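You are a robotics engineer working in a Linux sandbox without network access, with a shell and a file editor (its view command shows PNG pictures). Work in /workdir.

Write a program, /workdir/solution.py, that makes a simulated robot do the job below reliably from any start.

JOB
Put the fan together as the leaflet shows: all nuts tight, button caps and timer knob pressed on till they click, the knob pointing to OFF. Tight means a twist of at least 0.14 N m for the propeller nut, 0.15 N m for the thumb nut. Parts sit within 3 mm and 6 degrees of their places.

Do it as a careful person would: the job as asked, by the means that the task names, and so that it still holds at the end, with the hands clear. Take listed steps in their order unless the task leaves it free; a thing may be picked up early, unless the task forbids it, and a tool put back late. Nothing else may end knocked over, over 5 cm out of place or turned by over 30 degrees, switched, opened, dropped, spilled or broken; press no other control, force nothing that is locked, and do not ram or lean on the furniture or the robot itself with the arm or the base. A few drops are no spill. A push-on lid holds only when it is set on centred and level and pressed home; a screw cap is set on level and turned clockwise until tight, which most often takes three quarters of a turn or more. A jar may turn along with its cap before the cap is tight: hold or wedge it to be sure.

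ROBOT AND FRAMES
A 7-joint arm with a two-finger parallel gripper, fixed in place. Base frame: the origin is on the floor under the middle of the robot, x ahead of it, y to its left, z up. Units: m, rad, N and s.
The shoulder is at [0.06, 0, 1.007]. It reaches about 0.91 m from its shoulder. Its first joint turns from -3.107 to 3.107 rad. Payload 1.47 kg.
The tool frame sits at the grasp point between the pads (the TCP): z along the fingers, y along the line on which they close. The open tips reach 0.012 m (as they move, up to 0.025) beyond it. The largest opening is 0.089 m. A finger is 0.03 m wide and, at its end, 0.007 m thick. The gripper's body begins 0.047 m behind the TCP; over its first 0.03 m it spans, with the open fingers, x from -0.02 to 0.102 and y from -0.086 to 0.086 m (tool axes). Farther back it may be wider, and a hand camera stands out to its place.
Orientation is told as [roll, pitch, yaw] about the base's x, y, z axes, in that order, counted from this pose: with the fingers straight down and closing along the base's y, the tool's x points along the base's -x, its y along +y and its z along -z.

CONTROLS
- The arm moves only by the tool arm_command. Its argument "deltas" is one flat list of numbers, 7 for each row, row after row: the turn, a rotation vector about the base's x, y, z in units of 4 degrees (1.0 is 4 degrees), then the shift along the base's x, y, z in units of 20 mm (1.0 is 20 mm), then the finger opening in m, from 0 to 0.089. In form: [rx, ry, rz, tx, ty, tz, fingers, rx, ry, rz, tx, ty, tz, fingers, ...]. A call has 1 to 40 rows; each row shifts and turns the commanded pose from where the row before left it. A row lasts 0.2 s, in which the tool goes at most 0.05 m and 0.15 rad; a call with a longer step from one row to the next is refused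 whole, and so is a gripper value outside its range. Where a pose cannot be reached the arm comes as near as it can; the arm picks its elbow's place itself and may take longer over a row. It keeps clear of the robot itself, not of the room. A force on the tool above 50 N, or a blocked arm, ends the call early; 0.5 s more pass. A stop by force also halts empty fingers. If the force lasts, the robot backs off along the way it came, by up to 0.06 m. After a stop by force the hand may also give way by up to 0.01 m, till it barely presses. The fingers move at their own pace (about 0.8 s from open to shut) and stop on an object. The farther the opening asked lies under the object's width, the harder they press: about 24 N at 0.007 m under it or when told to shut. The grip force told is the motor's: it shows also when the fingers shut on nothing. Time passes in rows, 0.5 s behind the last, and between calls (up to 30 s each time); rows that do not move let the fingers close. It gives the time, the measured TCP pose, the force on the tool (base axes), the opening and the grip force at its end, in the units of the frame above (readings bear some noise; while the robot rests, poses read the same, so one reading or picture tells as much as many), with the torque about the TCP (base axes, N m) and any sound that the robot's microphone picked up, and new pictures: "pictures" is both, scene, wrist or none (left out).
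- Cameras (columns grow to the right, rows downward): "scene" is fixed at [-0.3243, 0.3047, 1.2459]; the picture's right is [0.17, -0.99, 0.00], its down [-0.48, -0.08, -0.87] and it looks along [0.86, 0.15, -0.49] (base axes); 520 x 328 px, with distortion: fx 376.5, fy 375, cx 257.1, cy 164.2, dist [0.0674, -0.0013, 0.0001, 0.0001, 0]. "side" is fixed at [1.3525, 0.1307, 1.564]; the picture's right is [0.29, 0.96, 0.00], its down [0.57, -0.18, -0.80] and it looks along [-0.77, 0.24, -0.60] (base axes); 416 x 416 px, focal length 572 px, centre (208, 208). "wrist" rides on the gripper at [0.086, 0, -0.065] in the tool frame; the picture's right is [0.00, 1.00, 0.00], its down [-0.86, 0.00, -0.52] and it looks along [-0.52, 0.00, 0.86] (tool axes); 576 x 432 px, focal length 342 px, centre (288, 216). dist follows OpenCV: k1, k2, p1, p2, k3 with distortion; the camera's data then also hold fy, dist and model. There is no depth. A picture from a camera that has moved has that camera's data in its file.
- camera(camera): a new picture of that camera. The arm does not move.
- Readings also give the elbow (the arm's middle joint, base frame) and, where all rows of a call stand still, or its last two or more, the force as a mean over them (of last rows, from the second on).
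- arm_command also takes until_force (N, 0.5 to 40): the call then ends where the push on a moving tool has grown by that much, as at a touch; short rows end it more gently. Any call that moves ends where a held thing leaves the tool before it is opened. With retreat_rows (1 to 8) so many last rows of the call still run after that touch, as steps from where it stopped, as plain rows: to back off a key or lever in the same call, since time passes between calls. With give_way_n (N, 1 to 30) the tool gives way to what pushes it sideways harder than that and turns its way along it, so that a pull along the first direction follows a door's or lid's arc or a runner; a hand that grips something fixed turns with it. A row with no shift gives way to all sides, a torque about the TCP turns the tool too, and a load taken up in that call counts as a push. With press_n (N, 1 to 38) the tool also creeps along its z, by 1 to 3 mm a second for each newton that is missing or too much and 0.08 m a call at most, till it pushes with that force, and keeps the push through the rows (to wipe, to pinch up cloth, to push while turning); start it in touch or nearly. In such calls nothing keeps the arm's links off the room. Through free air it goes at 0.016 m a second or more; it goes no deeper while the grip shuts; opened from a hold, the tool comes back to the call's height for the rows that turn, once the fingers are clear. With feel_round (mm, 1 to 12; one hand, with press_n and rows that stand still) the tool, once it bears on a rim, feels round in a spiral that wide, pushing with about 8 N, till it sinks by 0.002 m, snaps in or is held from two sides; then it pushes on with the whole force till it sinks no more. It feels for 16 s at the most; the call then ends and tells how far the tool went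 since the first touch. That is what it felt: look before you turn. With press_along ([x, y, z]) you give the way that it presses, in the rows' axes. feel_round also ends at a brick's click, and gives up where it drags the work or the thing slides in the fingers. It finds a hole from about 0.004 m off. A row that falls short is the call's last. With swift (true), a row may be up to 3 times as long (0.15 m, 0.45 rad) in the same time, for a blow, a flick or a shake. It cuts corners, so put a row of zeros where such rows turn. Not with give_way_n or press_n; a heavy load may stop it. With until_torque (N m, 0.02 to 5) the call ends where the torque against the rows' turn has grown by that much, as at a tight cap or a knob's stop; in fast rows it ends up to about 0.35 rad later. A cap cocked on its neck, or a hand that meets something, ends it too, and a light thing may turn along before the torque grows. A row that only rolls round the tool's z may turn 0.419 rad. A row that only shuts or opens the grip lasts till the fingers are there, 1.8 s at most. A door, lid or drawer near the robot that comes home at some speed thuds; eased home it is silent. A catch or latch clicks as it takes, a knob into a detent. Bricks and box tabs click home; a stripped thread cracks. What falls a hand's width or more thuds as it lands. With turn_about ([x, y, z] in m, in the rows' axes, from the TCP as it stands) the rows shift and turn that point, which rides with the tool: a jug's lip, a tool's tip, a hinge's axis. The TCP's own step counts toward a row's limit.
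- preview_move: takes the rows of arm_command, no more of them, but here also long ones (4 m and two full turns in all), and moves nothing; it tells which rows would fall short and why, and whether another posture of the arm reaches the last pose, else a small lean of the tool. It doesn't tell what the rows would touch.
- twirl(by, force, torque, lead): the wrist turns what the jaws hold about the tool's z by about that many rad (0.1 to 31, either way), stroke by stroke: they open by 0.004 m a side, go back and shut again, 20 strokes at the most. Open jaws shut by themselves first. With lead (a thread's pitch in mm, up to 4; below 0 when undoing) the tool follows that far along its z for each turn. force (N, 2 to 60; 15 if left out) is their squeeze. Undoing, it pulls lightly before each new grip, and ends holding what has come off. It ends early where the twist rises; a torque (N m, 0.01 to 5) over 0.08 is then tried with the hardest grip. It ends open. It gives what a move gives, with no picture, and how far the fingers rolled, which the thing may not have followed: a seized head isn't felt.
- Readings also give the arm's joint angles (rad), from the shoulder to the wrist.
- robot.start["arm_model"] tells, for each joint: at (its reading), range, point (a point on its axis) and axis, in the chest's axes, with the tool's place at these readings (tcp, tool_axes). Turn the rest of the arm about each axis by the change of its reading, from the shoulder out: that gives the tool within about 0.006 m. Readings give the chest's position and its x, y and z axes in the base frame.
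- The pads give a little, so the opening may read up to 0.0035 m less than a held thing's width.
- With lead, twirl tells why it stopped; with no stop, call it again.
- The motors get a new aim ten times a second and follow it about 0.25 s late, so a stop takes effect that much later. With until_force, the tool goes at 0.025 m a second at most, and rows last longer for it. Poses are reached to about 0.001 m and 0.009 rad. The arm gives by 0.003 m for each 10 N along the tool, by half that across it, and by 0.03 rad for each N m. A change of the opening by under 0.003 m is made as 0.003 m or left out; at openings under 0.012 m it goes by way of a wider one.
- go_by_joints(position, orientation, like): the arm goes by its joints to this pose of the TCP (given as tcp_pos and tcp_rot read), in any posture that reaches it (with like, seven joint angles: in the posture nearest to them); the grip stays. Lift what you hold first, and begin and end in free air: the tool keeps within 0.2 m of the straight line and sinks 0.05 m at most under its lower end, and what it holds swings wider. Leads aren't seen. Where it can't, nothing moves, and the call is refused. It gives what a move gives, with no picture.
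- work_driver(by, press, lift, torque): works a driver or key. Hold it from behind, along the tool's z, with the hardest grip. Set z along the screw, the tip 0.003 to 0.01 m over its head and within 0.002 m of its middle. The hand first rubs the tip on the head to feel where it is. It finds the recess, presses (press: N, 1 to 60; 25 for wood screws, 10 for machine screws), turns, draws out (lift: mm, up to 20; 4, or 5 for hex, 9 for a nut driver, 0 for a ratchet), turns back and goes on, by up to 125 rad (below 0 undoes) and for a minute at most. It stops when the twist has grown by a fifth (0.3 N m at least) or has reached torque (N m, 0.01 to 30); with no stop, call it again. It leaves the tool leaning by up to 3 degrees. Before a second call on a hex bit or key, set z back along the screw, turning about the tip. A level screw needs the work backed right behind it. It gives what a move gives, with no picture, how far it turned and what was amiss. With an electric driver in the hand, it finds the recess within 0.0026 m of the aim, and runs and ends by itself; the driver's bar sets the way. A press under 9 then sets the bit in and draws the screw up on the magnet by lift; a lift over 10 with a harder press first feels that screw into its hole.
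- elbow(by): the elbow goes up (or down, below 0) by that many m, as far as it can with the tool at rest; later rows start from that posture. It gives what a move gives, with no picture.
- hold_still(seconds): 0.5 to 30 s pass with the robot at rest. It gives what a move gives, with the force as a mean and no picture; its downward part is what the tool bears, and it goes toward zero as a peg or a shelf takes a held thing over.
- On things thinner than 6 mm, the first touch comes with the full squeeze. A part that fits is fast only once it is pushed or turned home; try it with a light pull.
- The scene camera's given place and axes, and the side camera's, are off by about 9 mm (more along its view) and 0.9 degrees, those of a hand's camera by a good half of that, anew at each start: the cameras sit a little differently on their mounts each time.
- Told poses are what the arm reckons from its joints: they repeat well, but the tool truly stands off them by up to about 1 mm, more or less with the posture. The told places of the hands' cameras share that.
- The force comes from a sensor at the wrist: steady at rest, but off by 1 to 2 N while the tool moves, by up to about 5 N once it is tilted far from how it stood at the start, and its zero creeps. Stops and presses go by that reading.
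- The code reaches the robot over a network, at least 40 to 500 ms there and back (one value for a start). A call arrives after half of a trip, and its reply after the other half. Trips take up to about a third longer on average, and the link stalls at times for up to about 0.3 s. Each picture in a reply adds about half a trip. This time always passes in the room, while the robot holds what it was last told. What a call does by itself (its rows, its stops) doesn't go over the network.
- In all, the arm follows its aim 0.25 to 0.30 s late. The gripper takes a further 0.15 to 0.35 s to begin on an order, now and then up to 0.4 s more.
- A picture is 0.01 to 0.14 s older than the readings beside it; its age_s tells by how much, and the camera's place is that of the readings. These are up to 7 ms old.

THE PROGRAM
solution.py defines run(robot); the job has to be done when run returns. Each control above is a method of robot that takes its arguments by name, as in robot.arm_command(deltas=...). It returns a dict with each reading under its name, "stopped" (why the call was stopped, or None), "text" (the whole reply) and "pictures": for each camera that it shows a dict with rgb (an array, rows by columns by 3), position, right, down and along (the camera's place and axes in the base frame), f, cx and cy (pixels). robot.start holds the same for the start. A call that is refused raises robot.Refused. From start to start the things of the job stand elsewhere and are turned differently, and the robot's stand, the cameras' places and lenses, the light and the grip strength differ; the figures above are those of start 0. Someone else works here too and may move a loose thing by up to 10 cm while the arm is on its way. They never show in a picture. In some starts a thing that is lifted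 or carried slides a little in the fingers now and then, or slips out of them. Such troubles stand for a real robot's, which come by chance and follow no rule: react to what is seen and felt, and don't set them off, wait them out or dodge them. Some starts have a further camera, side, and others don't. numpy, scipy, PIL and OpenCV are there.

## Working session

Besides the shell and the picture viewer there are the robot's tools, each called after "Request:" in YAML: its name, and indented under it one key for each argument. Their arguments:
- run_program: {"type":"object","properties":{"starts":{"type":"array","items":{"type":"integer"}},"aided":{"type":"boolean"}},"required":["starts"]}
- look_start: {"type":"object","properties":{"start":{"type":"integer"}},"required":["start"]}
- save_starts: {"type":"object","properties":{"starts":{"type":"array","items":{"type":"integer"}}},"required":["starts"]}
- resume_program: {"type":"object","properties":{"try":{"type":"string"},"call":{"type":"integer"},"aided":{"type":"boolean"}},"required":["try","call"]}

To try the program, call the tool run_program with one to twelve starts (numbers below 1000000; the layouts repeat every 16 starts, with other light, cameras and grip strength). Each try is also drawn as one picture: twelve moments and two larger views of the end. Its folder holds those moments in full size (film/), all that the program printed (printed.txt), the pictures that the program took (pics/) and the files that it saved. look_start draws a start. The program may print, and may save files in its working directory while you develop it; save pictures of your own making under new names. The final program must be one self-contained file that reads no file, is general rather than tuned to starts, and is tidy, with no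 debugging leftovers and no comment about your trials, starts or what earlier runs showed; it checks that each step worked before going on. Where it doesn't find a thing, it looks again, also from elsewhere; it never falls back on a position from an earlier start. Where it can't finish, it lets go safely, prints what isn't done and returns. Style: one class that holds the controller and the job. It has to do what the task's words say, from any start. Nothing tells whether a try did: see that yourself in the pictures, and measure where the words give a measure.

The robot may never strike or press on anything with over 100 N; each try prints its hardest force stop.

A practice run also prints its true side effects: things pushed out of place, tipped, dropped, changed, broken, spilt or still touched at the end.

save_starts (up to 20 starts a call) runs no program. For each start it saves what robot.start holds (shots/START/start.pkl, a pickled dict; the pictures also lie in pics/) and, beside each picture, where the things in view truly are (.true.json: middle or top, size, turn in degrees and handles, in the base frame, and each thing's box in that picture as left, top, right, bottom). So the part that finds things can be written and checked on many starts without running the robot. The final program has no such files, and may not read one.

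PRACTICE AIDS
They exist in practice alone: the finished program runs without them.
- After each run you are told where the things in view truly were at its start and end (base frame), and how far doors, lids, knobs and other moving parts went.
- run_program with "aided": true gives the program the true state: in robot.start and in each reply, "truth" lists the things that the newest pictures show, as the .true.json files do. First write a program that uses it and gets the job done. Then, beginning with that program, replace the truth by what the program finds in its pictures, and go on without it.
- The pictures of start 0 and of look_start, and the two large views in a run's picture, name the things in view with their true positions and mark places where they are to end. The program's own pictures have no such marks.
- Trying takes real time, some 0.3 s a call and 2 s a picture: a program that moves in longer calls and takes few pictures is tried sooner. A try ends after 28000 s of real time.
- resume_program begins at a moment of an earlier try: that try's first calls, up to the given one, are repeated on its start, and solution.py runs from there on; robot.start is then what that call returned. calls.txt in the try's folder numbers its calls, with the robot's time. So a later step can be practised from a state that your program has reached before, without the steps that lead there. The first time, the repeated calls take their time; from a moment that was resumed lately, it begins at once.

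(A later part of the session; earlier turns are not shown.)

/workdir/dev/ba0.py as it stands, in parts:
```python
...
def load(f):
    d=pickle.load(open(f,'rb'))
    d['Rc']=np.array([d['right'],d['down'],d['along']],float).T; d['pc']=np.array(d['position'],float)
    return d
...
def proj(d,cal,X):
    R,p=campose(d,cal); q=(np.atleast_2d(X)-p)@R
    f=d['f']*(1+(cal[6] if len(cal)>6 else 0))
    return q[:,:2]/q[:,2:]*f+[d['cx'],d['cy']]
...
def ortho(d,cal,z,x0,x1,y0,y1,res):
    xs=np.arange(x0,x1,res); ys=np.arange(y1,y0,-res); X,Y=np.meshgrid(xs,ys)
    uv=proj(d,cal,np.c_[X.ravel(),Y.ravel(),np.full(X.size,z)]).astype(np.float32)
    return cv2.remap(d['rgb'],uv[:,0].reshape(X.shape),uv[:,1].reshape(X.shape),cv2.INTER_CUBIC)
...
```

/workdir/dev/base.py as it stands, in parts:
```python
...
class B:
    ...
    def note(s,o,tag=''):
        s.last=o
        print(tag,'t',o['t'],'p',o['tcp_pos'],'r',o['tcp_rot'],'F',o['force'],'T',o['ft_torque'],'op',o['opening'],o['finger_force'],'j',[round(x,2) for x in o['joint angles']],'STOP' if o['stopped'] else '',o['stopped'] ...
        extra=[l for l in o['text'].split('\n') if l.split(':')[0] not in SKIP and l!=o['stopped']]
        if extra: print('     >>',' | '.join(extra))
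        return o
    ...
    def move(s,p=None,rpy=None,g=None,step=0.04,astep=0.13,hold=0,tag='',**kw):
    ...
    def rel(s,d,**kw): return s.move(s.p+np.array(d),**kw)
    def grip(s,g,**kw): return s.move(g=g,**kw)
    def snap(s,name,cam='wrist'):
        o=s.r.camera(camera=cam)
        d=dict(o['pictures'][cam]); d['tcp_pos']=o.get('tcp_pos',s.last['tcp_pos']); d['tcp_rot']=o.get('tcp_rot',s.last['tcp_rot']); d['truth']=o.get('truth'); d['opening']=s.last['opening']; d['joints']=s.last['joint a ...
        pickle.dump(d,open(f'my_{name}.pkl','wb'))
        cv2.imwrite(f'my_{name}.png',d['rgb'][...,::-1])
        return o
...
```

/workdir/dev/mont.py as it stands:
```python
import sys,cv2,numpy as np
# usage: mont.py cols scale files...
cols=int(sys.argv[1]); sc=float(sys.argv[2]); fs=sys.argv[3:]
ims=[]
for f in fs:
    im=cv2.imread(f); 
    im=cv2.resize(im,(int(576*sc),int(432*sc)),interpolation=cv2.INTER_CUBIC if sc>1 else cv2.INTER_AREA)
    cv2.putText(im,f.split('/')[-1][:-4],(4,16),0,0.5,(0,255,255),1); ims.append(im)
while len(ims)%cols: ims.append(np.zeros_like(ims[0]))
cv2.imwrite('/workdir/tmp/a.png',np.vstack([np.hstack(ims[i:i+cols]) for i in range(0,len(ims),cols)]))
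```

View /workdir/tmp/a.png

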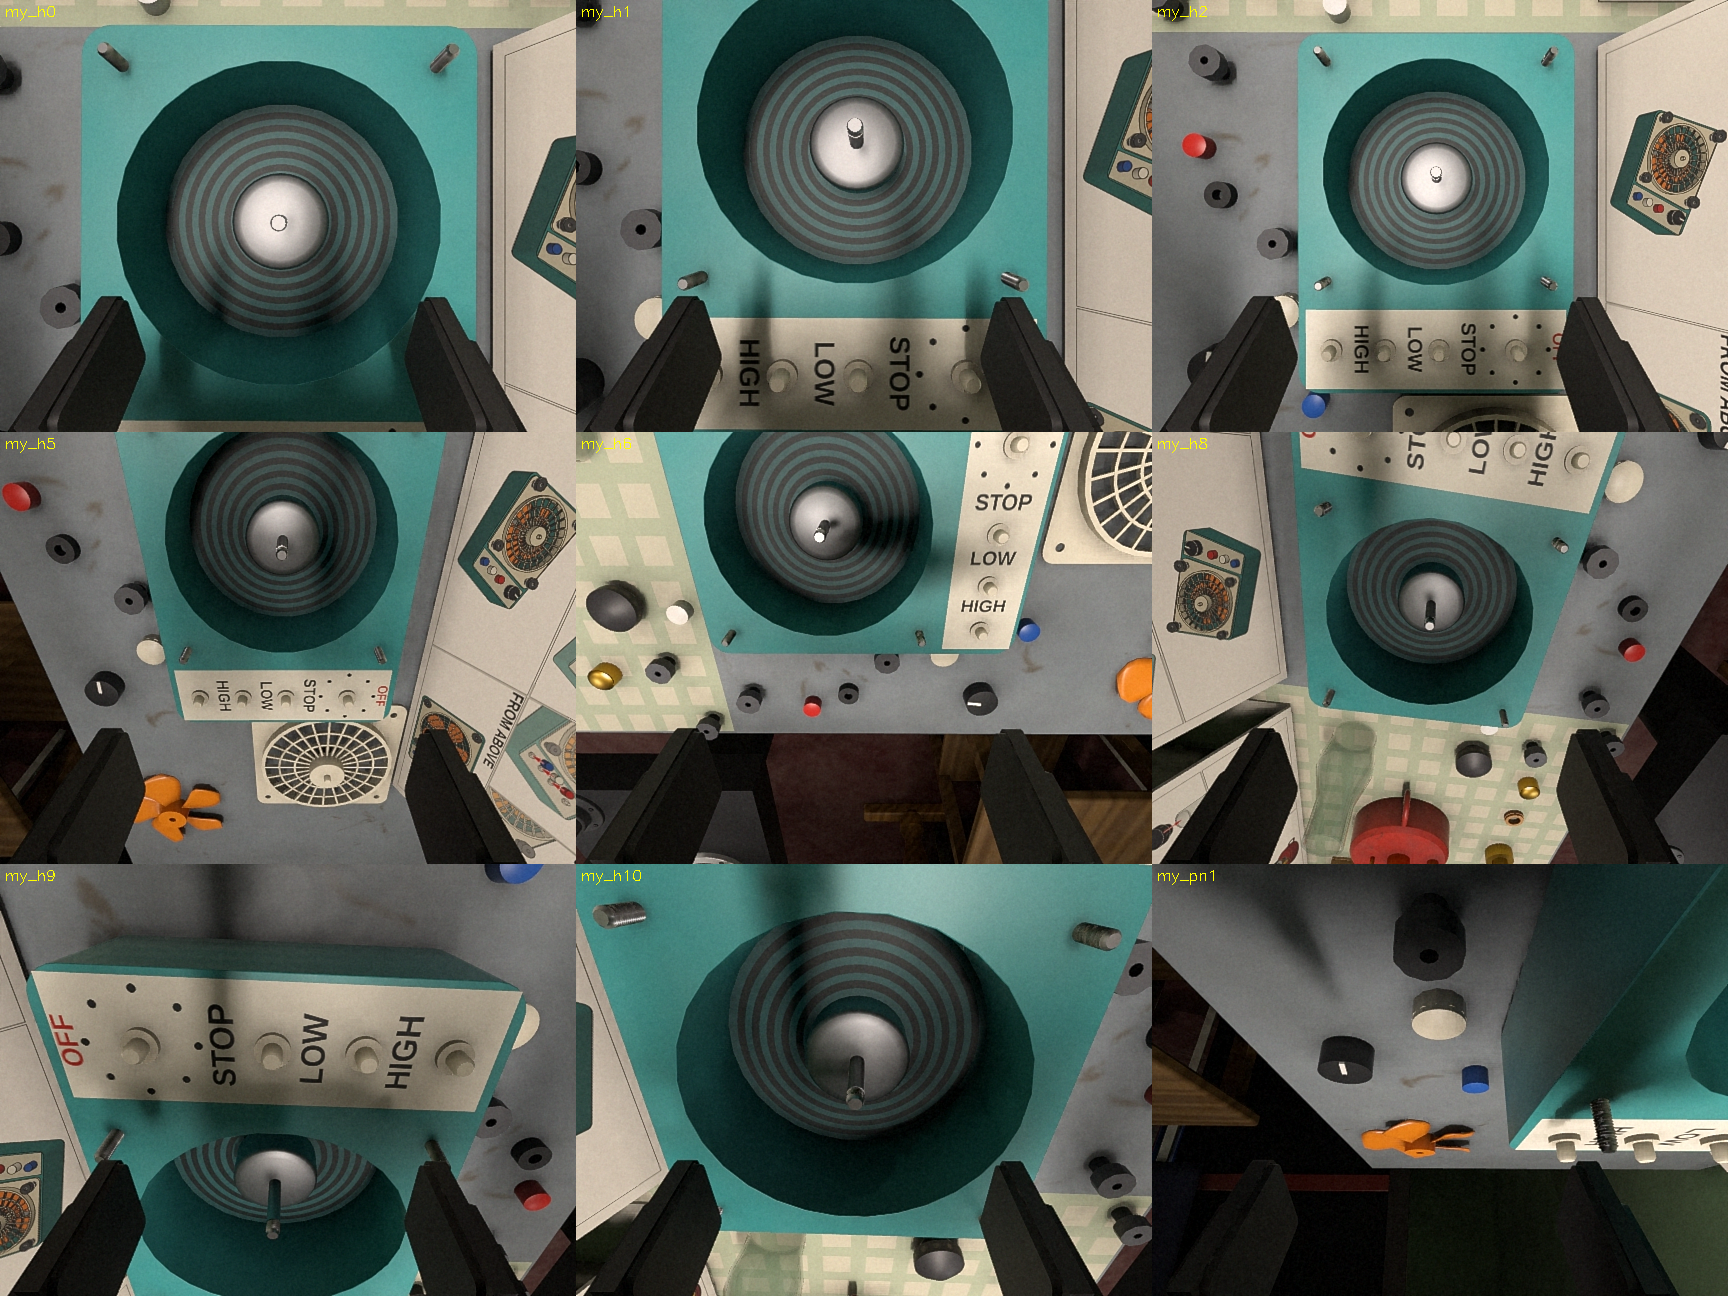

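```bash
cd /workdir; cat > dev/ba1.py <<'E'
import sys; sys.path.insert(0,'dev')
from ba0 import *
D={n:load(f'runs/005_start0/my_{n}.pkl') for n in [f'h{i}' for i in range(11)]}
obs={'h9':{'pp':(32,107),'pm':(522,128),'mm':(475,246),'mp':(74,233),'sh':(273,369)},'h5':{'mm':(174,238),'mp':(393,238),'pp':(383,288),'pm':(184,288),'sh':(282,123)},
'h6':{'mm':(366,216),'pm':(432,217),'sh':(243,105)},'h2':{'mm':(154,310),'mp':(414,310),'pm':(154,389),'sh':(284,173)},'h8':{'mp':(150,34),'mm':(435,81),'sh':(277,194)},'h0':{'sh':(279,223)},'h1':{'sh':(279,126)},'h10':{'sh':(278,240)}}
names=['pp','pm','mm','mp','sh']
def res(x):
    P=dict(zip(names,x[6:].reshape(-1,3))); r=[]
    for n,o in obs.items():
        for k,uv in o.items(): r+=list(proj(D[n],x[:6],P[k])[0]-uv)
    return np.r_[r,x[:3]/0.005,x[3:6]/0.01]
s=least_squares(res,np.r_[np.zeros(6),np.tile([0.4,0.56,0.8],5)],x_scale=0.01)
print(s.x[:6].round(4)); print(s.x[6:].reshape(-1,3).round(4)); print(np.std(s.fun))
cal=s.x[:6]; np.save('tmp/cal0.npy',cal)
z=s.x[6:].reshape(-1,3)[:4,2].mean()
ims=[ortho(D[n],cal,z,0.185,0.445,0.465,0.665,0.0003) for n in ['h2','h9','h0','h6']]
cv2.imwrite('tmp/a.png',np.vstack([np.hstack(ims[:2]),np.hstack(ims[2:])])[...,::-1])
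E
python3 dev/ba1.py
```

```text
[ 0.0038 -0.0038 -0.0011 -0.0069  0.0016 -0.0042]
[[0.4265 0.6503 0.8055]
 [0.4266 0.4802 0.805 ]
 [0.3749 0.48   0.8045]
 [0.3747 0.6505 0.8054]
 [0.2844 0.5652 0.8045]]
0.4831136007657453
```

View /workdir/tmp/a.png

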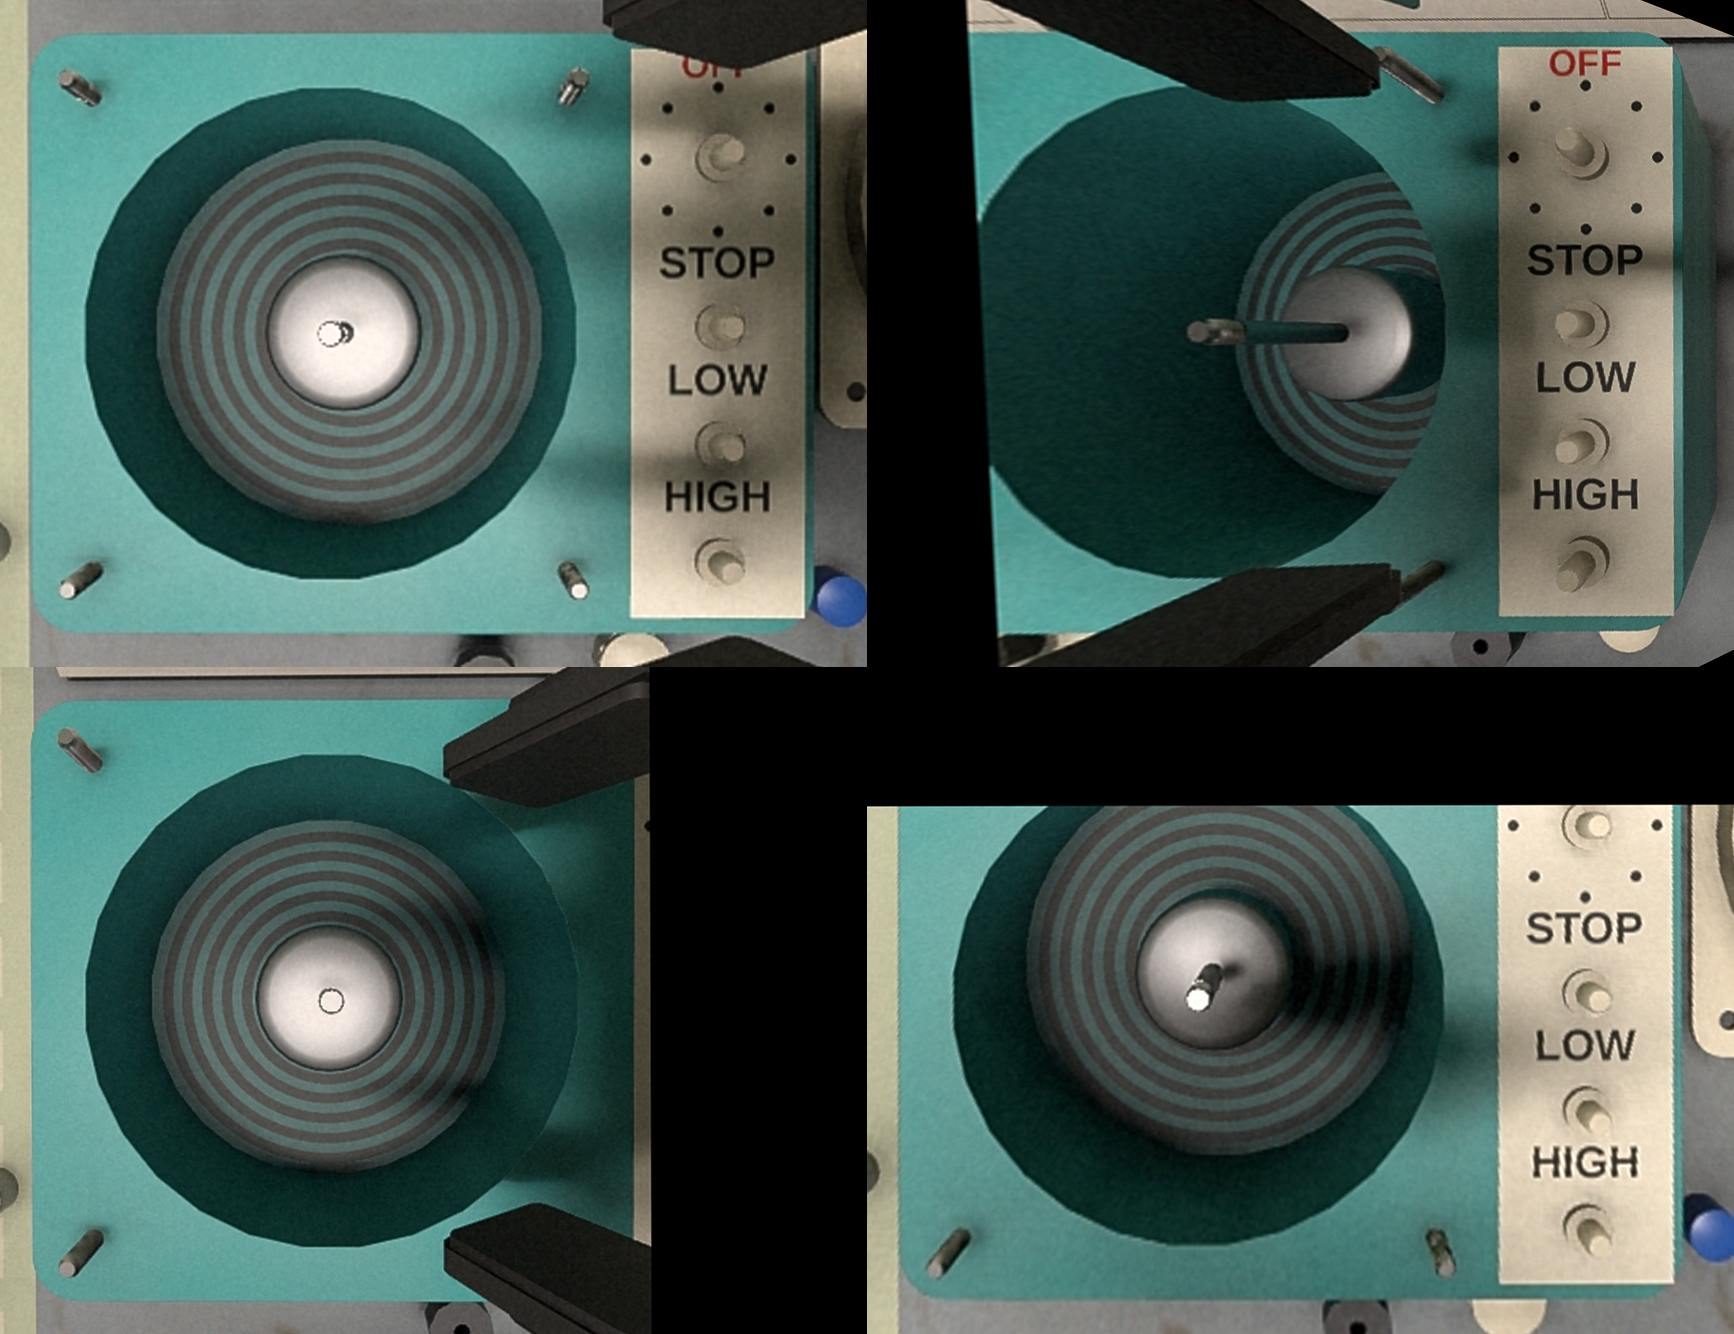

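```bash
cd /workdir; cat > dev/p1.py <<'E'
def tip(w): return 0.012+np.sqrt(0.055**2-((w-0.018)/2)**2)-0.04204
def run(robot):
    b=B(robot)
    T={t['name']:t['centre'] for t in robot.start['truth']}
    b.move([0.53,0.42,0.85],[0,0,0],g=0.022)
    for w in (0.022,0.05):
        b.move([0.53,0.42,0.775],g=w,hold=3)
        b.rel([0,0,-0.02],step=0.001,until_force=3,tag=f'touch {w} {tip(w)}')
        b.rel([0,0,0.02])
    b.move([0.53,0.42,0.85])
    c=T['shaft spacer']
    b.move([c[0],c[1],0.85],[0,0,0],g=0.04,hold=1)
    b.move([c[0],c[1],0.7415+tip(0.022)],step=0.02,hold=1); b.snap('sp0')
    b.grip(0.014,hold=2)
    b.move([c[0],c[1],0.86],hold=1); b.snap('sp1')
    b.move([0.285,0.565,0.86],hold=1); b.snap('sp2')
    b.move([0.285,0.565,0.836],hold=1,step=0.01); b.snap('sp3')
    b.rel([0,0,-0.05],step=0.002,until_force=4,tag='down'); b.snap('sp4')
    b.note(robot.hold_still(seconds=0.5))
E
cat dev/base.py dev/p1.py > solution.py
```

```text
(no output)
```

Request:
run_program:
  starts: [0]
  aided: true

```text
start 0: the program ran to its end; ended at 36 s after 21 calls; force stops 0; side effects: fan case is still touched; picture: runs/006_start0/film.png
truly, at the start (base frame, m): shaft spacer middle [0.297, 0.386, 0.745], turned 95.0 degrees; orange propeller middle [0.645, 0.419, 0.75], turned 39.0 degrees; front grille middle [0.55, 0.613, 0.757], turned 0.0 degrees; propeller nut middle [0.393, 0.44, 0.748], turned -11.0 degrees; thumb nut middle [0.141, 0.345, 0.751], turned -76.0 degrees; thumb nut middle [0.112, 0.423, 0.751], turned -170.0 degrees; thumb nut middle [0.336, 0.437, 0.751], turned 101.0 degrees; thumb nut middle [0.193, 0.384, 0.751], turned 174.0 degrees; red button cap middle [0.257, 0.37, 0.747], turned -173.0 degrees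; white button cap middle [0.144, 0.483, 0.747], turned 65.0 degrees; blue button cap middle [0.469, 0.465, 0.747], turned 134.0 degrees; timer knob middle [0.438, 0.382, 0.749], turned 83.0 degrees; fan housing middle [0.313, 0.565, 0.781], turned 0.0 degrees; filler cap middle [0.045, 0.41, 0.748], turned 0.0 degrees; smoke cap middle [0.09, 0.49, 0.754], turned 0.0 degrees
truly, at the end (base frame, m): shaft spacer middle [0.353, 0.356, 0.745], turned 100.0 degrees; orange propeller middle [0.645, 0.419, 0.75], turned 39.0 degrees; front grille middle [0.55, 0.613, 0.757], turned 0.0 degrees; propeller nut middle [0.393, 0.44, 0.748], turned -11.0 degrees; thumb nut middle [0.141, 0.345, 0.751], turned -76.0 degrees; thumb nut middle [0.112, 0.423, 0.751], turned -170.0 degrees; thumb nut middle [0.336, 0.437, 0.751], turned 101.0 degrees; thumb nut middle [0.193, 0.384, 0.751], turned 174.0 degrees; red button cap middle [0.257, 0.37, 0.747], turned -173.0 degrees; white button cap middle [0.144, 0.483, 0.747], turned 65.0 degrees; blue button cap middle [0.469, 0.465, 0.747], turned 134.0 degrees; timer knob middle [0.438, 0.382, 0.749], turned 83.0 degrees; fan housing middle [0.313, 0.565, 0.781], turned 0.0 degrees; glass chimney middle [0.095, 0.63, 0.802], turned 0.0 degrees; smoke cap middle [0.09, 0.49, 0.754], turned 0.0 degrees; leaflet middle [0.384, 0.795, 0.873], turned 0.0 degrees
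96, 0.7848] r [0.002, -0.002, 0.0] F [0.2, 0.0, -0.4] T [-0.01, 0.03, -0.01] op 0.0216 0.1 j [0.73, 0.75, 0.0, 1.5, 0.0, 0.89, -2.41]  
 t 11.4 p [0.5305, 0.4199, 0.775] r [0.002, -0.002, 0.0] F [0.1, 0.1, 0.0] T [0.0, 0.01, 0.01] op 0.0496 0.0 j [0.73, 0.77, 0.0, 1.5, -0.0, 0.87, -2.41]  
     >> mean force: [0.18, 0.18, -0.23]
touch 0.05 0.022581288467691467 t 15.1 p [0.5303, 0.4198, 0.763] r [0.0, -0.002, 0.0] F [0.3, -0.1, 0.6] T [0.0, 0.08, 0.0] op 0.0496 0.2 j [0.73, 0.79, 0.01, 1.5, -0.01, 0.85, -2.41] STOP stopped in row 15: the force on the tool changed by as much as was asked; the commanded pose now lies on the row's line, as far along as the tool got
 t 16.2 p [0.53, 0.4198, 0.7833] r [0.002, -0.002, 0.0] F [0.2, -0.2, -0.4] T [0.03, 0.03, 0.0] op 0.0496 0.0 j [0.72, 0.75, 0.01, 1.5, -0.01, 0.89, -2.41]  
 t 17.3 p [0.5299, 0.4193, 0.8493] r [0.0, -0.002, 0.0] F [0.3, 0.1, -0.7] T [-0.02, 0.06, 0.0] op 0.0496 0.1 j [0.71, 0.65, 0.02, 1.46, -0.02, 1.02, -2.4]  
 t 19.4 p [0.2971, 0.3851, 0.8498] r [0.002, 0.002, 0.0] F [0.2, -0.1, -0.3] T [0.01, 0.04, 0.0] op 0.0396 0.0 j [0.85, 0.11, 0.16, 2.27, -0.02, 0.76, -2.11]  
 t 21.3 p [0.297, 0.3856, 0.7659] r [0.002, 0.003, 0.0] F [0.0, -0.1, -0.3] T [0.0, 0.0, 0.02] op 0.0396 0.1 j [0.92, 0.31, 0.09, 2.31, -0.05, 0.53, -2.09]  
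 t 23.5 p [0.297, 0.3857, 0.7661] r [0.002, 0.003, 0.0] F [0.0, -0.2, -0.1] T [0.03, 0.0, 0.02] op 0.0136 0.0 j [0.92, 0.31, 0.09, 2.31, -0.05, 0.53, -2.09]  
     >> mean force: [0.05, -0.15, -0.11]
 t 25.0 p [0.2969, 0.3856, 0.8605] r [0.002, 0.003, 0.0] F [0.3, 0.1, -0.4] T [-0.02, 0.04, 0.0] op 0.0136 0.2 j [0.89, 0.09, 0.12, 2.26, -0.01, 0.79, -2.12]  
 t 27.1 p [0.285, 0.5646, 0.8596] r [0.002, 0.003, 0.0] F [0.0, 0.1, -0.3] T [-0.01, -0.01, 0.01] op 0.0136 0.0 j [1.07, 0.57, 0.14, 1.57, -0.09, 1.0, -1.9]  
 t 28.9 p [0.2848, 0.5641, 0.8357] r [0.002, 0.003, 0.0] F [0.3, 0.3, 0.0] T [-0.04, 0.04, 0.01] op 0.0136 0.1 j [1.07, 0.6, 0.15, 1.6, -0.1, 0.95, -1.89]  
down t 34.9 p [0.2851, 0.5645, 0.7933] r [0.002, 0.003, -0.002] F [0.1, -0.1, 0.3] T [-0.03, 0.03, 0.01] op 0.0136 0.4 j [1.07, 0.67, 0.15, 1.62, -0.12, 0.86, -1.88] STOP stopped in row 25: the force on the tool changed by as much as was asked; the commanded pose now lies on the row's line, as far along as the tool got
 t 36.3 p [0.2851, 0.5646, 0.7933] r [0.002, 0.003, 0.0] F [0.1, 0.2, 0.0] T [-0.06, 0.01, 0.01] op 0.0136 0.3 j [1.07, 0.67, 0.15, 1.62, -0.12, 0.86, -1.88]  
     >> mean force: [0.19, 0.14, 0.14]
```

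```bash
cd /workdir; grep touch runs/006_start0/printed.txt | cut -c1-150; cat >> dev/base.py <<'E'
    def where(s,name,near=None):
        o=s.r.camera(camera='wrist')
        L=[t for t in o['truth'] if t['name']==name]
        if not L:
            o=s.r.camera(camera='side'); L=[t for t in o['truth'] if t['name']==name]
        near=s.p if near is None else near
        t=min(L,key=lambda t:np.linalg.norm(np.array(t['centre'][:2])-near[:2]))
        print('   truth',t)
        return t
    def over(s,name,g,z=0.85,rpy=[0,0,0]):
        c=s.where(name)['centre']
        for k in range(3):
            s.move([c[0],c[1],z],rpy,g=g,hold=1)
            c2=s.where(name)['centre']
            if np.linalg.norm(np.subtract(c,c2))<0.002: break
            c=c2
        return c
def tip(w): return 0.012+np.sqrt(0.055**2-((w-0.018)/2)**2)-0.04204
E
cat > dev/p1.py <<'E'
def run(robot):
    b=B(robot)
    S=[0.285,0.5652]
    b.move([0.3,0.40,0.9],[0,0,0])
    c=b.over('shaft spacer',0.04)
    b.move([c[0],c[1],0.742+tip(0.022)],step=0.02,hold=1); b.snap('sp0')
    b.grip(0.014,hold=2)
    b.move([c[0],c[1],0.86],hold=1); b.snap('sp1')
    b.move(S+[0.86],hold=1); b.snap('sp2')
    b.move(S+[0.836],hold=1,step=0.01); b.snap('sp3')
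    b.rel([0,0,-0.05],step=0.002,until_force=4,tag='down'); b.snap('sp4')
    b.note(robot.hold_still(seconds=0.5))
    b.where('shaft spacer')
E
cat dev/base.py dev/p1.py > solution.py
```

```text
touch 0.022 0.024923624334645185 t 8.8 p [0.5298, 0.4202, 0.7652] r [0.0, -0.002, 0.0] F [0.0, -0.2, 0.6] T [0.0, 0.04, 0.0] op 0.0216 0.1 j [0.73, 0.
touch 0.05 0.022581288467691467 t 15.1 p [0.5303, 0.4198, 0.763] r [0.0, -0.002, 0.0] F [0.3, -0.1, 0.6] T [0.0, 0.08, 0.0] op 0.0496 0.2 j [0.73, 0.7
```

Request:
run_program:
  starts: [0]
  aided: true

```text
start 0: the program ran to its end; ended at 22 s after 17 calls; force stops 0; side effects: fan spacer is still touched; picture: runs/007_start0/film.png
truly, at the start (base frame, m): shaft spacer middle [0.297, 0.386, 0.745], turned 95.0 degrees; orange propeller middle [0.645, 0.419, 0.75], turned 39.0 degrees; front grille middle [0.55, 0.613, 0.757], turned 0.0 degrees; propeller nut middle [0.393, 0.44, 0.748], turned -11.0 degrees; thumb nut middle [0.141, 0.345, 0.751], turned -76.0 degrees; thumb nut middle [0.112, 0.423, 0.751], turned -170.0 degrees; thumb nut middle [0.336, 0.437, 0.751], turned 101.0 degrees; thumb nut middle [0.193, 0.384, 0.751], turned 174.0 degrees; red button cap middle [0.257, 0.37, 0.747], turned -173.0 degrees; white button cap middle [0.144, 0.483, 0.747], turned 65.0 degrees; blue button cap middle [0.469, 0.465, 0.747], turned 134.0 degrees; timer knob middle [0.438, 0.382, 0.749], turned 83.0 degrees; fan housing middle [0.313, 0.565, 0.781], turned 0.0 degrees; filler cap middle [0.045, 0.41, 0.748], turned 0.0 degrees; smoke cap middle [0.09, 0.49, 0.754], turned 0.0 degrees
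truly, at the end (base frame, m): shaft spacer middle [0.286, 0.565, 0.773], turned 95.0 degrees; orange propeller middle [0.645, 0.419, 0.75], turned 39.0 degrees; front grille middle [0.55, 0.613, 0.757], turned 0.0 degrees; propeller nut middle [0.393, 0.44, 0.748], turned -11.0 degrees; thumb nut middle [0.141, 0.345, 0.751], turned -76.0 degrees; thumb nut middle [0.112, 0.423, 0.751], turned -170.0 degrees; thumb nut middle [0.336, 0.437, 0.751], turned 101.0 degrees; thumb nut middle [0.193, 0.384, 0.751], turned 174.0 degrees; red button cap middle [0.257, 0.37, 0.747], turned -173.0 degrees; white button cap middle [0.144, 0.483, 0.747], turned 65.0 degrees; blue button cap middle [0.469, 0.465, 0.747], turned 134.0 degrees; timer knob middle [0.438, 0.382, 0.749], turned 83.0 degrees; fan housing middle [0.313, 0.565, 0.781], turned 0.0 degrees; glass chimney middle [0.095, 0.63, 0.802], turned 0.0 degrees; smoke cap middle [0.09, 0.49, 0.754], turned 0.0 degrees; leaflet middle [0.384, 0.795, 0.873], turned 0.0 degrees
 t 1.8 p [0.2995, 0.4, 0.899] r [-0.001, 0.0, 0.0] F [0.2, 0.0, -0.4] T [-0.01, 0.04, 0.0] op 0.0888 0.1 j [0.87, 0.07, 0.16, 2.16, -0.01, 0.91, -2.1]  
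   truth {'name': 'shaft spacer', 'centre': [0.297, 0.386, 0.745], 'size': [0.022, 0.022, 0.01], 'yaw': 95.0, 'tilt': 0, 'foot_top_z': [0.74, 0.75]}
 t 3.9 p [0.2966, 0.3856, 0.8501] r [-0.001, 0.002, 0.0] F [0.3, 0.0, -0.1] T [0.0, 0.04, 0.0] op 0.04 0.1 j [0.86, 0.11, 0.16, 2.27, -0.03, 0.76, -2.1]  
   truth {'name': 'shaft spacer', 'centre': [0.297, 0.386, 0.745], 'size': [0.022, 0.022, 0.01], 'yaw': 95.0, 'tilt': 0, 'foot_top_z': [0.74, 0.75]}
 t 6.1 p [0.2971, 0.3854, 0.7667] r [-0.001, 0.002, 0.0] F [0.2, 0.4, -0.5] T [-0.06, 0.04, 0.0] op 0.04 0.2 j [0.86, 0.31, 0.15, 2.31, -0.09, 0.53, -2.06]  
 t 8.6 p [0.297, 0.3853, 0.7669] r [-0.001, 0.002, 0.0] F [0.1, 0.3, -0.3] T [-0.05, 0.03, 0.0] op 0.022 23.4 j [0.86, 0.31, 0.15, 2.31, -0.09, 0.53, -2.06]  
     >> mean force: [0.04, 0.22, -0.41]
 t 10.1 p [0.2967, 0.3858, 0.8599] r [-0.001, 0.002, 0.0] F [0.1, 0.0, -0.6] T [0.0, 0.02, 0.0] op 0.022 23.3 j [0.83, 0.1, 0.19, 2.26, -0.03, 0.79, -2.1]  
 t 12.3 p [0.2851, 0.5647, 0.8593] r [0.005, -0.003, -0.002] F [-0.1, 0.0, -0.4] T [-0.01, 0.0, 0.0] op 0.022 23.3 j [1.03, 0.57, 0.2, 1.58, -0.13, 1.0, -1.87]  
 t 14.1 p [0.285, 0.5642, 0.8358] r [0.005, -0.003, -0.002] F [0.3, 0.3, 0.0] T [-0.05, 0.04, 0.02] op 0.022 23.2 j [1.03, 0.6, 0.2, 1.6, -0.14, 0.94, -1.86]  
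down t 19.9 p [0.2851, 0.5651, 0.7948] r [0.005, -0.003, -0.002] F [0.1, 0.1, 0.2] T [-0.02, 0.03, 0.01] op 0.022 23.5 j [1.03, 0.67, 0.19, 1.62, -0.16, 0.86, -1.85] STOP stopped in row 25: the force on the tool changed by as much as was asked; the commanded pose now lies on the row's line, as far along as the tool got
 t 21.3 p [0.2852, 0.5652, 0.7948] r [0.005, -0.003, -0.002] F [0.0, 0.0, 0.1] T [-0.01, 0.0, 0.01] op 0.022 23.7 j [1.03, 0.67, 0.19, 1.62, -0.16, 0.86, -1.85]  
     >> mean force: [0.14, 0.0, 0.16]
   truth {'name': 'shaft spacer', 'centre': [0.286, 0.565, 0.773], 'size': [0.022, 0.022, 0.01], 'yaw': 95.0, 'tilt': 1, 'foot_top_z': [0.768, 0.778]}
```

```bash
cd /workdir/runs/007_start0; python3 ../../dev/mont.py 3 1 my_sp{0,1,2,3,4}.png; cd /workdir
cat > dev/p1.py <<'E'
def run(robot):
    b=B(robot)
    S=[0.2852,0.5652]
    b.grip(0.032,hold=1)
    b.move(S+[0.88]); b.snap('a0')
    b.move([0.55,0.42,0.88])
    rpy=[0,-0.0,0.0]
    c=b.over('orange propeller',0.05,rpy=rpy)
    b.snap('pr0')
    b.move([c[0],c[1],0.79],step=0.02,hold=1); b.snap('pr1')
    b.rel([0,0,-0.025],step=0.001,until_force=2,tag='down'); b.snap('pr2')
    b.rel([0,0,0.001])
    b.grip(0.02,hold=2)
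    b.move([c[0],c[1],0.87],hold=1); b.snap('pr3')
    b.where('orange propeller')
    b.move(S+[0.87],hold=1); b.snap('pr4')
    b.where('orange propeller')
    b.rel([0,0,-0.06],step=0.002,until_force=4,tag='down'); b.snap('pr5')
    b.where('orange propeller')
E
cat dev/base.py dev/p1.py > solution.py
```

```text
(no output)
```

View /workdir/tmp/a.png

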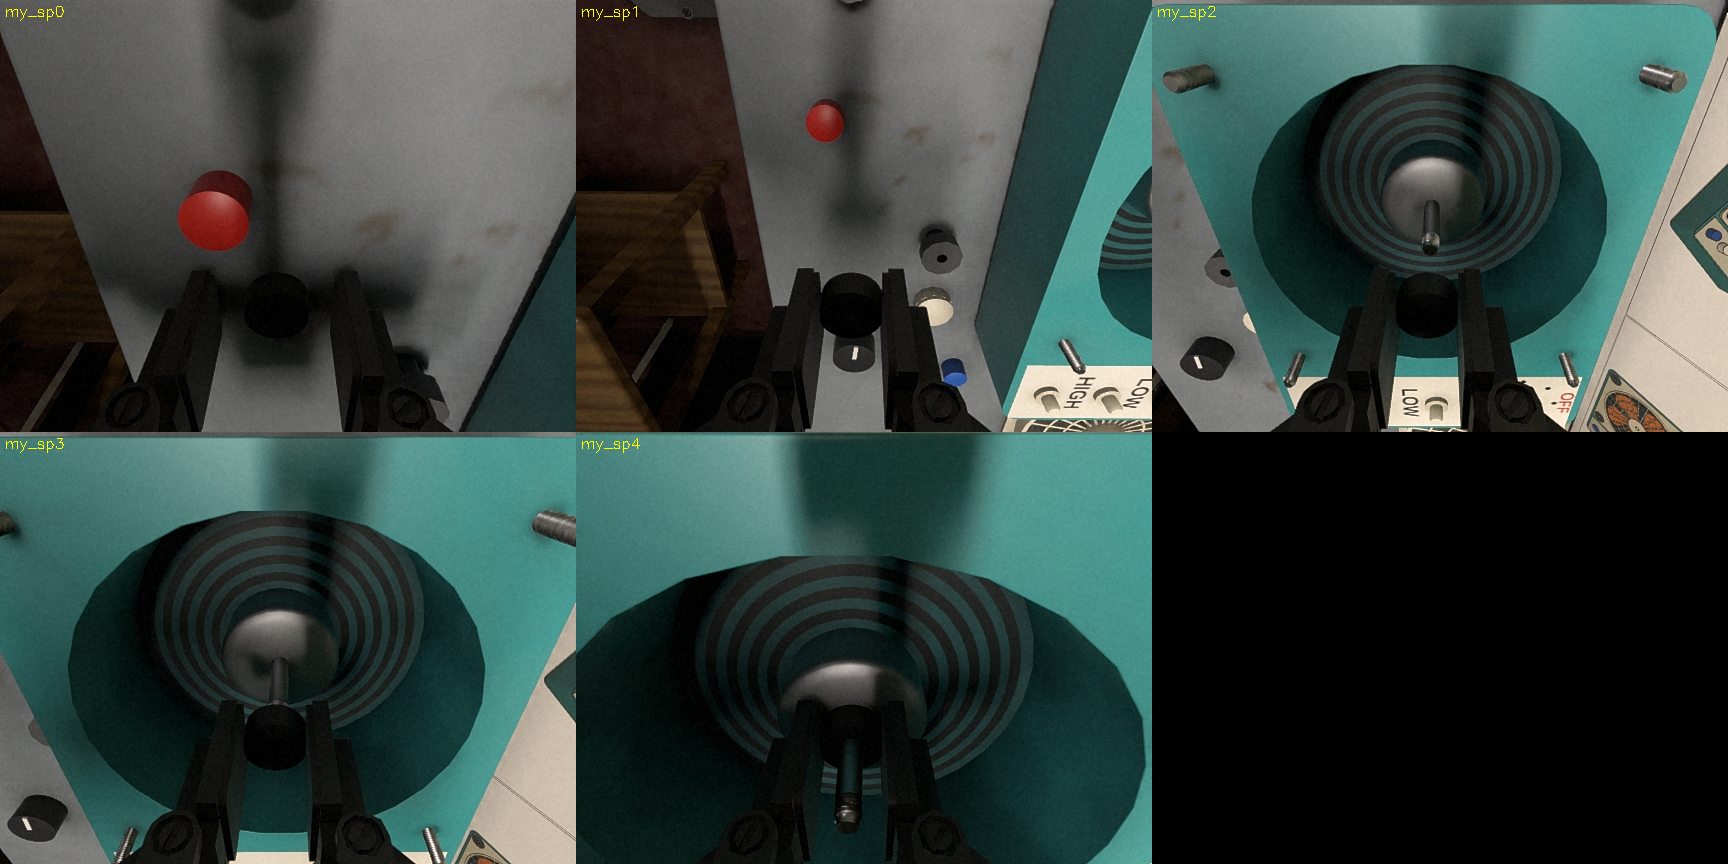

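Request:
resume_program:
  try: "007_start0"
  call: 17
  aided: true

```text
start 0: the program ran to its end; ended at 49 s after 23 calls; force stops 0; side effects: fan propeller is still touched; picture: runs/008_start0/film.png
truly, at the start (base frame, m): shaft spacer middle [0.297, 0.386, 0.745], turned 95.0 degrees; orange propeller middle [0.645, 0.419, 0.75], turned 39.0 degrees; front grille middle [0.55, 0.613, 0.757], turned 0.0 degrees; propeller nut middle [0.393, 0.44, 0.748], turned -11.0 degrees; thumb nut middle [0.141, 0.345, 0.751], turned -76.0 degrees; thumb nut middle [0.112, 0.423, 0.751], turned -170.0 degrees; thumb nut middle [0.336, 0.437, 0.751], turned 101.0 degrees; thumb nut middle [0.193, 0.384, 0.751], turned 174.0 degrees; red button cap middle [0.257, 0.37, 0.747], turned -173.0 degrees; white button cap middle [0.144, 0.483, 0.747], turned 65.0 degrees; blue button cap middle [0.469, 0.465, 0.747], turned 134.0 degrees; timer knob middle [0.438, 0.382, 0.749], turned 83.0 degrees; fan housing middle [0.313, 0.565, 0.781], turned 0.0 degrees; filler cap middle [0.045, 0.41, 0.748], turned 0.0 degrees; smoke cap middle [0.09, 0.49, 0.754], turned 0.0 degrees
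truly, at the end (base frame, m): shaft spacer middle [0.286, 0.565, 0.773], turned 95.0 degrees; orange propeller middle [0.285, 0.568, 0.815], turned 40.0 degrees; front grille middle [0.55, 0.613, 0.757], turned 0.0 degrees; propeller nut middle [0.393, 0.44, 0.748], turned -11.0 degrees; thumb nut middle [0.141, 0.345, 0.751], turned -76.0 degrees; thumb nut middle [0.112, 0.423, 0.751], turned -170.0 degrees; thumb nut middle [0.336, 0.437, 0.751], turned 101.0 degrees; thumb nut middle [0.193, 0.384, 0.751], turned 174.0 degrees; red button cap middle [0.257, 0.37, 0.747], turned -173.0 degrees; white button cap middle [0.144, 0.483, 0.747], turned 65.0 degrees; blue button cap middle [0.469, 0.465, 0.747], turned 134.0 degrees; timer knob middle [0.438, 0.382, 0.749], turned 83.0 degrees; fan housing middle [0.313, 0.565, 0.781], turned 0.0 degrees; glass chimney middle [0.095, 0.63, 0.802], turned 0.0 degrees; smoke cap middle [0.09, 0.49, 0.754], turned 0.0 degrees; leaflet middle [0.384, 0.795, 0.873], turned 0.0 degrees
ange propeller', 'centre': [0.645, 0.419, 0.75], 'size': [0.134, 0.132, 0.02], 'yaw': 39.0, 'tilt': 0, 'foot_top_z': [0.74, 0.76]}
 t 29.1 p [0.643, 0.4173, 0.8491] r [-0.004, 0.002, 0.0] F [0.2, 0.2, -0.1] T [-0.02, 0.03, 0.0] op 0.05 0.1 j [0.59, 1.2, 0.11, 0.5, -0.11, 1.45, -2.49]  
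   truth {'name': 'orange propeller', 'centre': [0.645, 0.419, 0.75], 'size': [0.134, 0.132, 0.02], 'yaw': 39.0, 'tilt': 0, 'foot_top_z': [0.74, 0.76]}
 t 31.1 p [0.6447, 0.418, 0.7892] r [-0.005, 0.003, 0.0] F [0.2, 0.5, -0.2] T [-0.07, 0.03, 0.01] op 0.05 0.0 j [0.58, 1.23, 0.12, 0.63, -0.12, 1.3, -2.49]  
down t 35.7 p [0.6451, 0.4182, 0.7752] r [-0.004, 0.002, 0.0] F [0.4, 0.2, 0.4] T [-0.01, 0.01, 0.0] op 0.05 0.2 j [0.58, 1.24, 0.12, 0.64, -0.12, 1.27, -2.48] STOP stopped in row 18: the force on the tool changed by as much as was asked; the commanded pose now lies on the row's line, as far along as the tool got
 t 36.9 p [0.6448, 0.4183, 0.7759] r [-0.004, 0.002, 0.0] F [0.2, 0.4, -0.2] T [-0.07, 0.03, 0.01] op 0.05 0.0 j [0.58, 1.24, 0.12, 0.64, -0.12, 1.27, -2.48]  
 t 38.8 p [0.6451, 0.4182, 0.7773] r [-0.004, 0.0, 0.0] F [0.7, 0.5, 1.4] T [-0.01, 0.03, 0.01] op 0.0356 24.2 j [0.58, 1.24, 0.12, 0.64, -0.12, 1.27, -2.48]  
     >> mean force: [0.39, 0.39, 0.69]
 t 40.1 p [0.6427, 0.4177, 0.8481] r [-0.007, 0.003, 0.0] F [0.1, 0.1, -0.4] T [-0.01, 0.02, 0.01] op 0.0356 24.2 j [0.6, 1.25, 0.11, 0.41, -0.11, 1.49, -2.5]  
     >> out of reach, approached as far as the arm can: row 3 (row 3: the arm is stretched; short by 0.021 m and 0.0 rad)
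   truth {'name': 'orange propeller', 'centre': [0.643, 0.419, 0.822], 'size': [0.134, 0.132, 0.02], 'yaw': 40.0, 'tilt': 0, 'foot_top_z': [0.811, 0.832]}
 t 43.7 p [0.2847, 0.5663, 0.8709] r [-0.003, 0.002, 0.0] F [0.5, 0.1, -0.7] T [0.0, 0.08, 0.01] op 0.0356 23.8 j [1.13, 0.56, 0.09, 1.55, -0.05, 1.04, -1.92]  
   truth {'name': 'orange propeller', 'centre': [0.286, 0.568, 0.844], 'size': [0.134, 0.132, 0.02], 'yaw': 40.0, 'tilt': 0, 'foot_top_z': [0.834, 0.854]}
down t 48.2 p [0.2846, 0.566, 0.8421] r [-0.005, 0.002, 0.0] F [-0.2, -0.4, -0.3] T [-0.07, 0.08, 0.01] op 0.0356 23.7 j [1.12, 0.6, 0.09, 1.58, -0.06, 0.98, -1.91] STOP stopped in row 17: the force on the tool changed by as much as was asked; the commanded pose now lies on the row's line, as far along as the tool got
   truth {'name': 'orange propeller', 'centre': [0.285, 0.568, 0.815], 'size': [0.134, 0.132, 0.02], 'yaw': 40.0, 'tilt': 0, 'foot_top_z': [0.805, 0.825]}
```

```bash
cd /workdir/runs/008_start0; python3 ../../dev/mont.py 3 1 my_pr{0,1,2,3,4,5}.png; tail -3 calls.txt; cd /workdir
cat > dev/p1.py <<'E'
def run(robot):
    b=B(robot)
    S=[0.2852,0.5652]
    b.g=0.02
    b.move(hold=2,press_n=10,feel_round=5,tag='feel')
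    b.where('orange propeller'); b.snap('a')
    b.rel([0,0,-0.035],step=0.002,until_force=4,tag='down'); b.snap('b')
    b.where('orange propeller')
E
cat dev/base.py dev/p1.py > solution.py
```

```text
38 48.2 s arm_command
39 48.4 s camera
40 48.6 s camera
```

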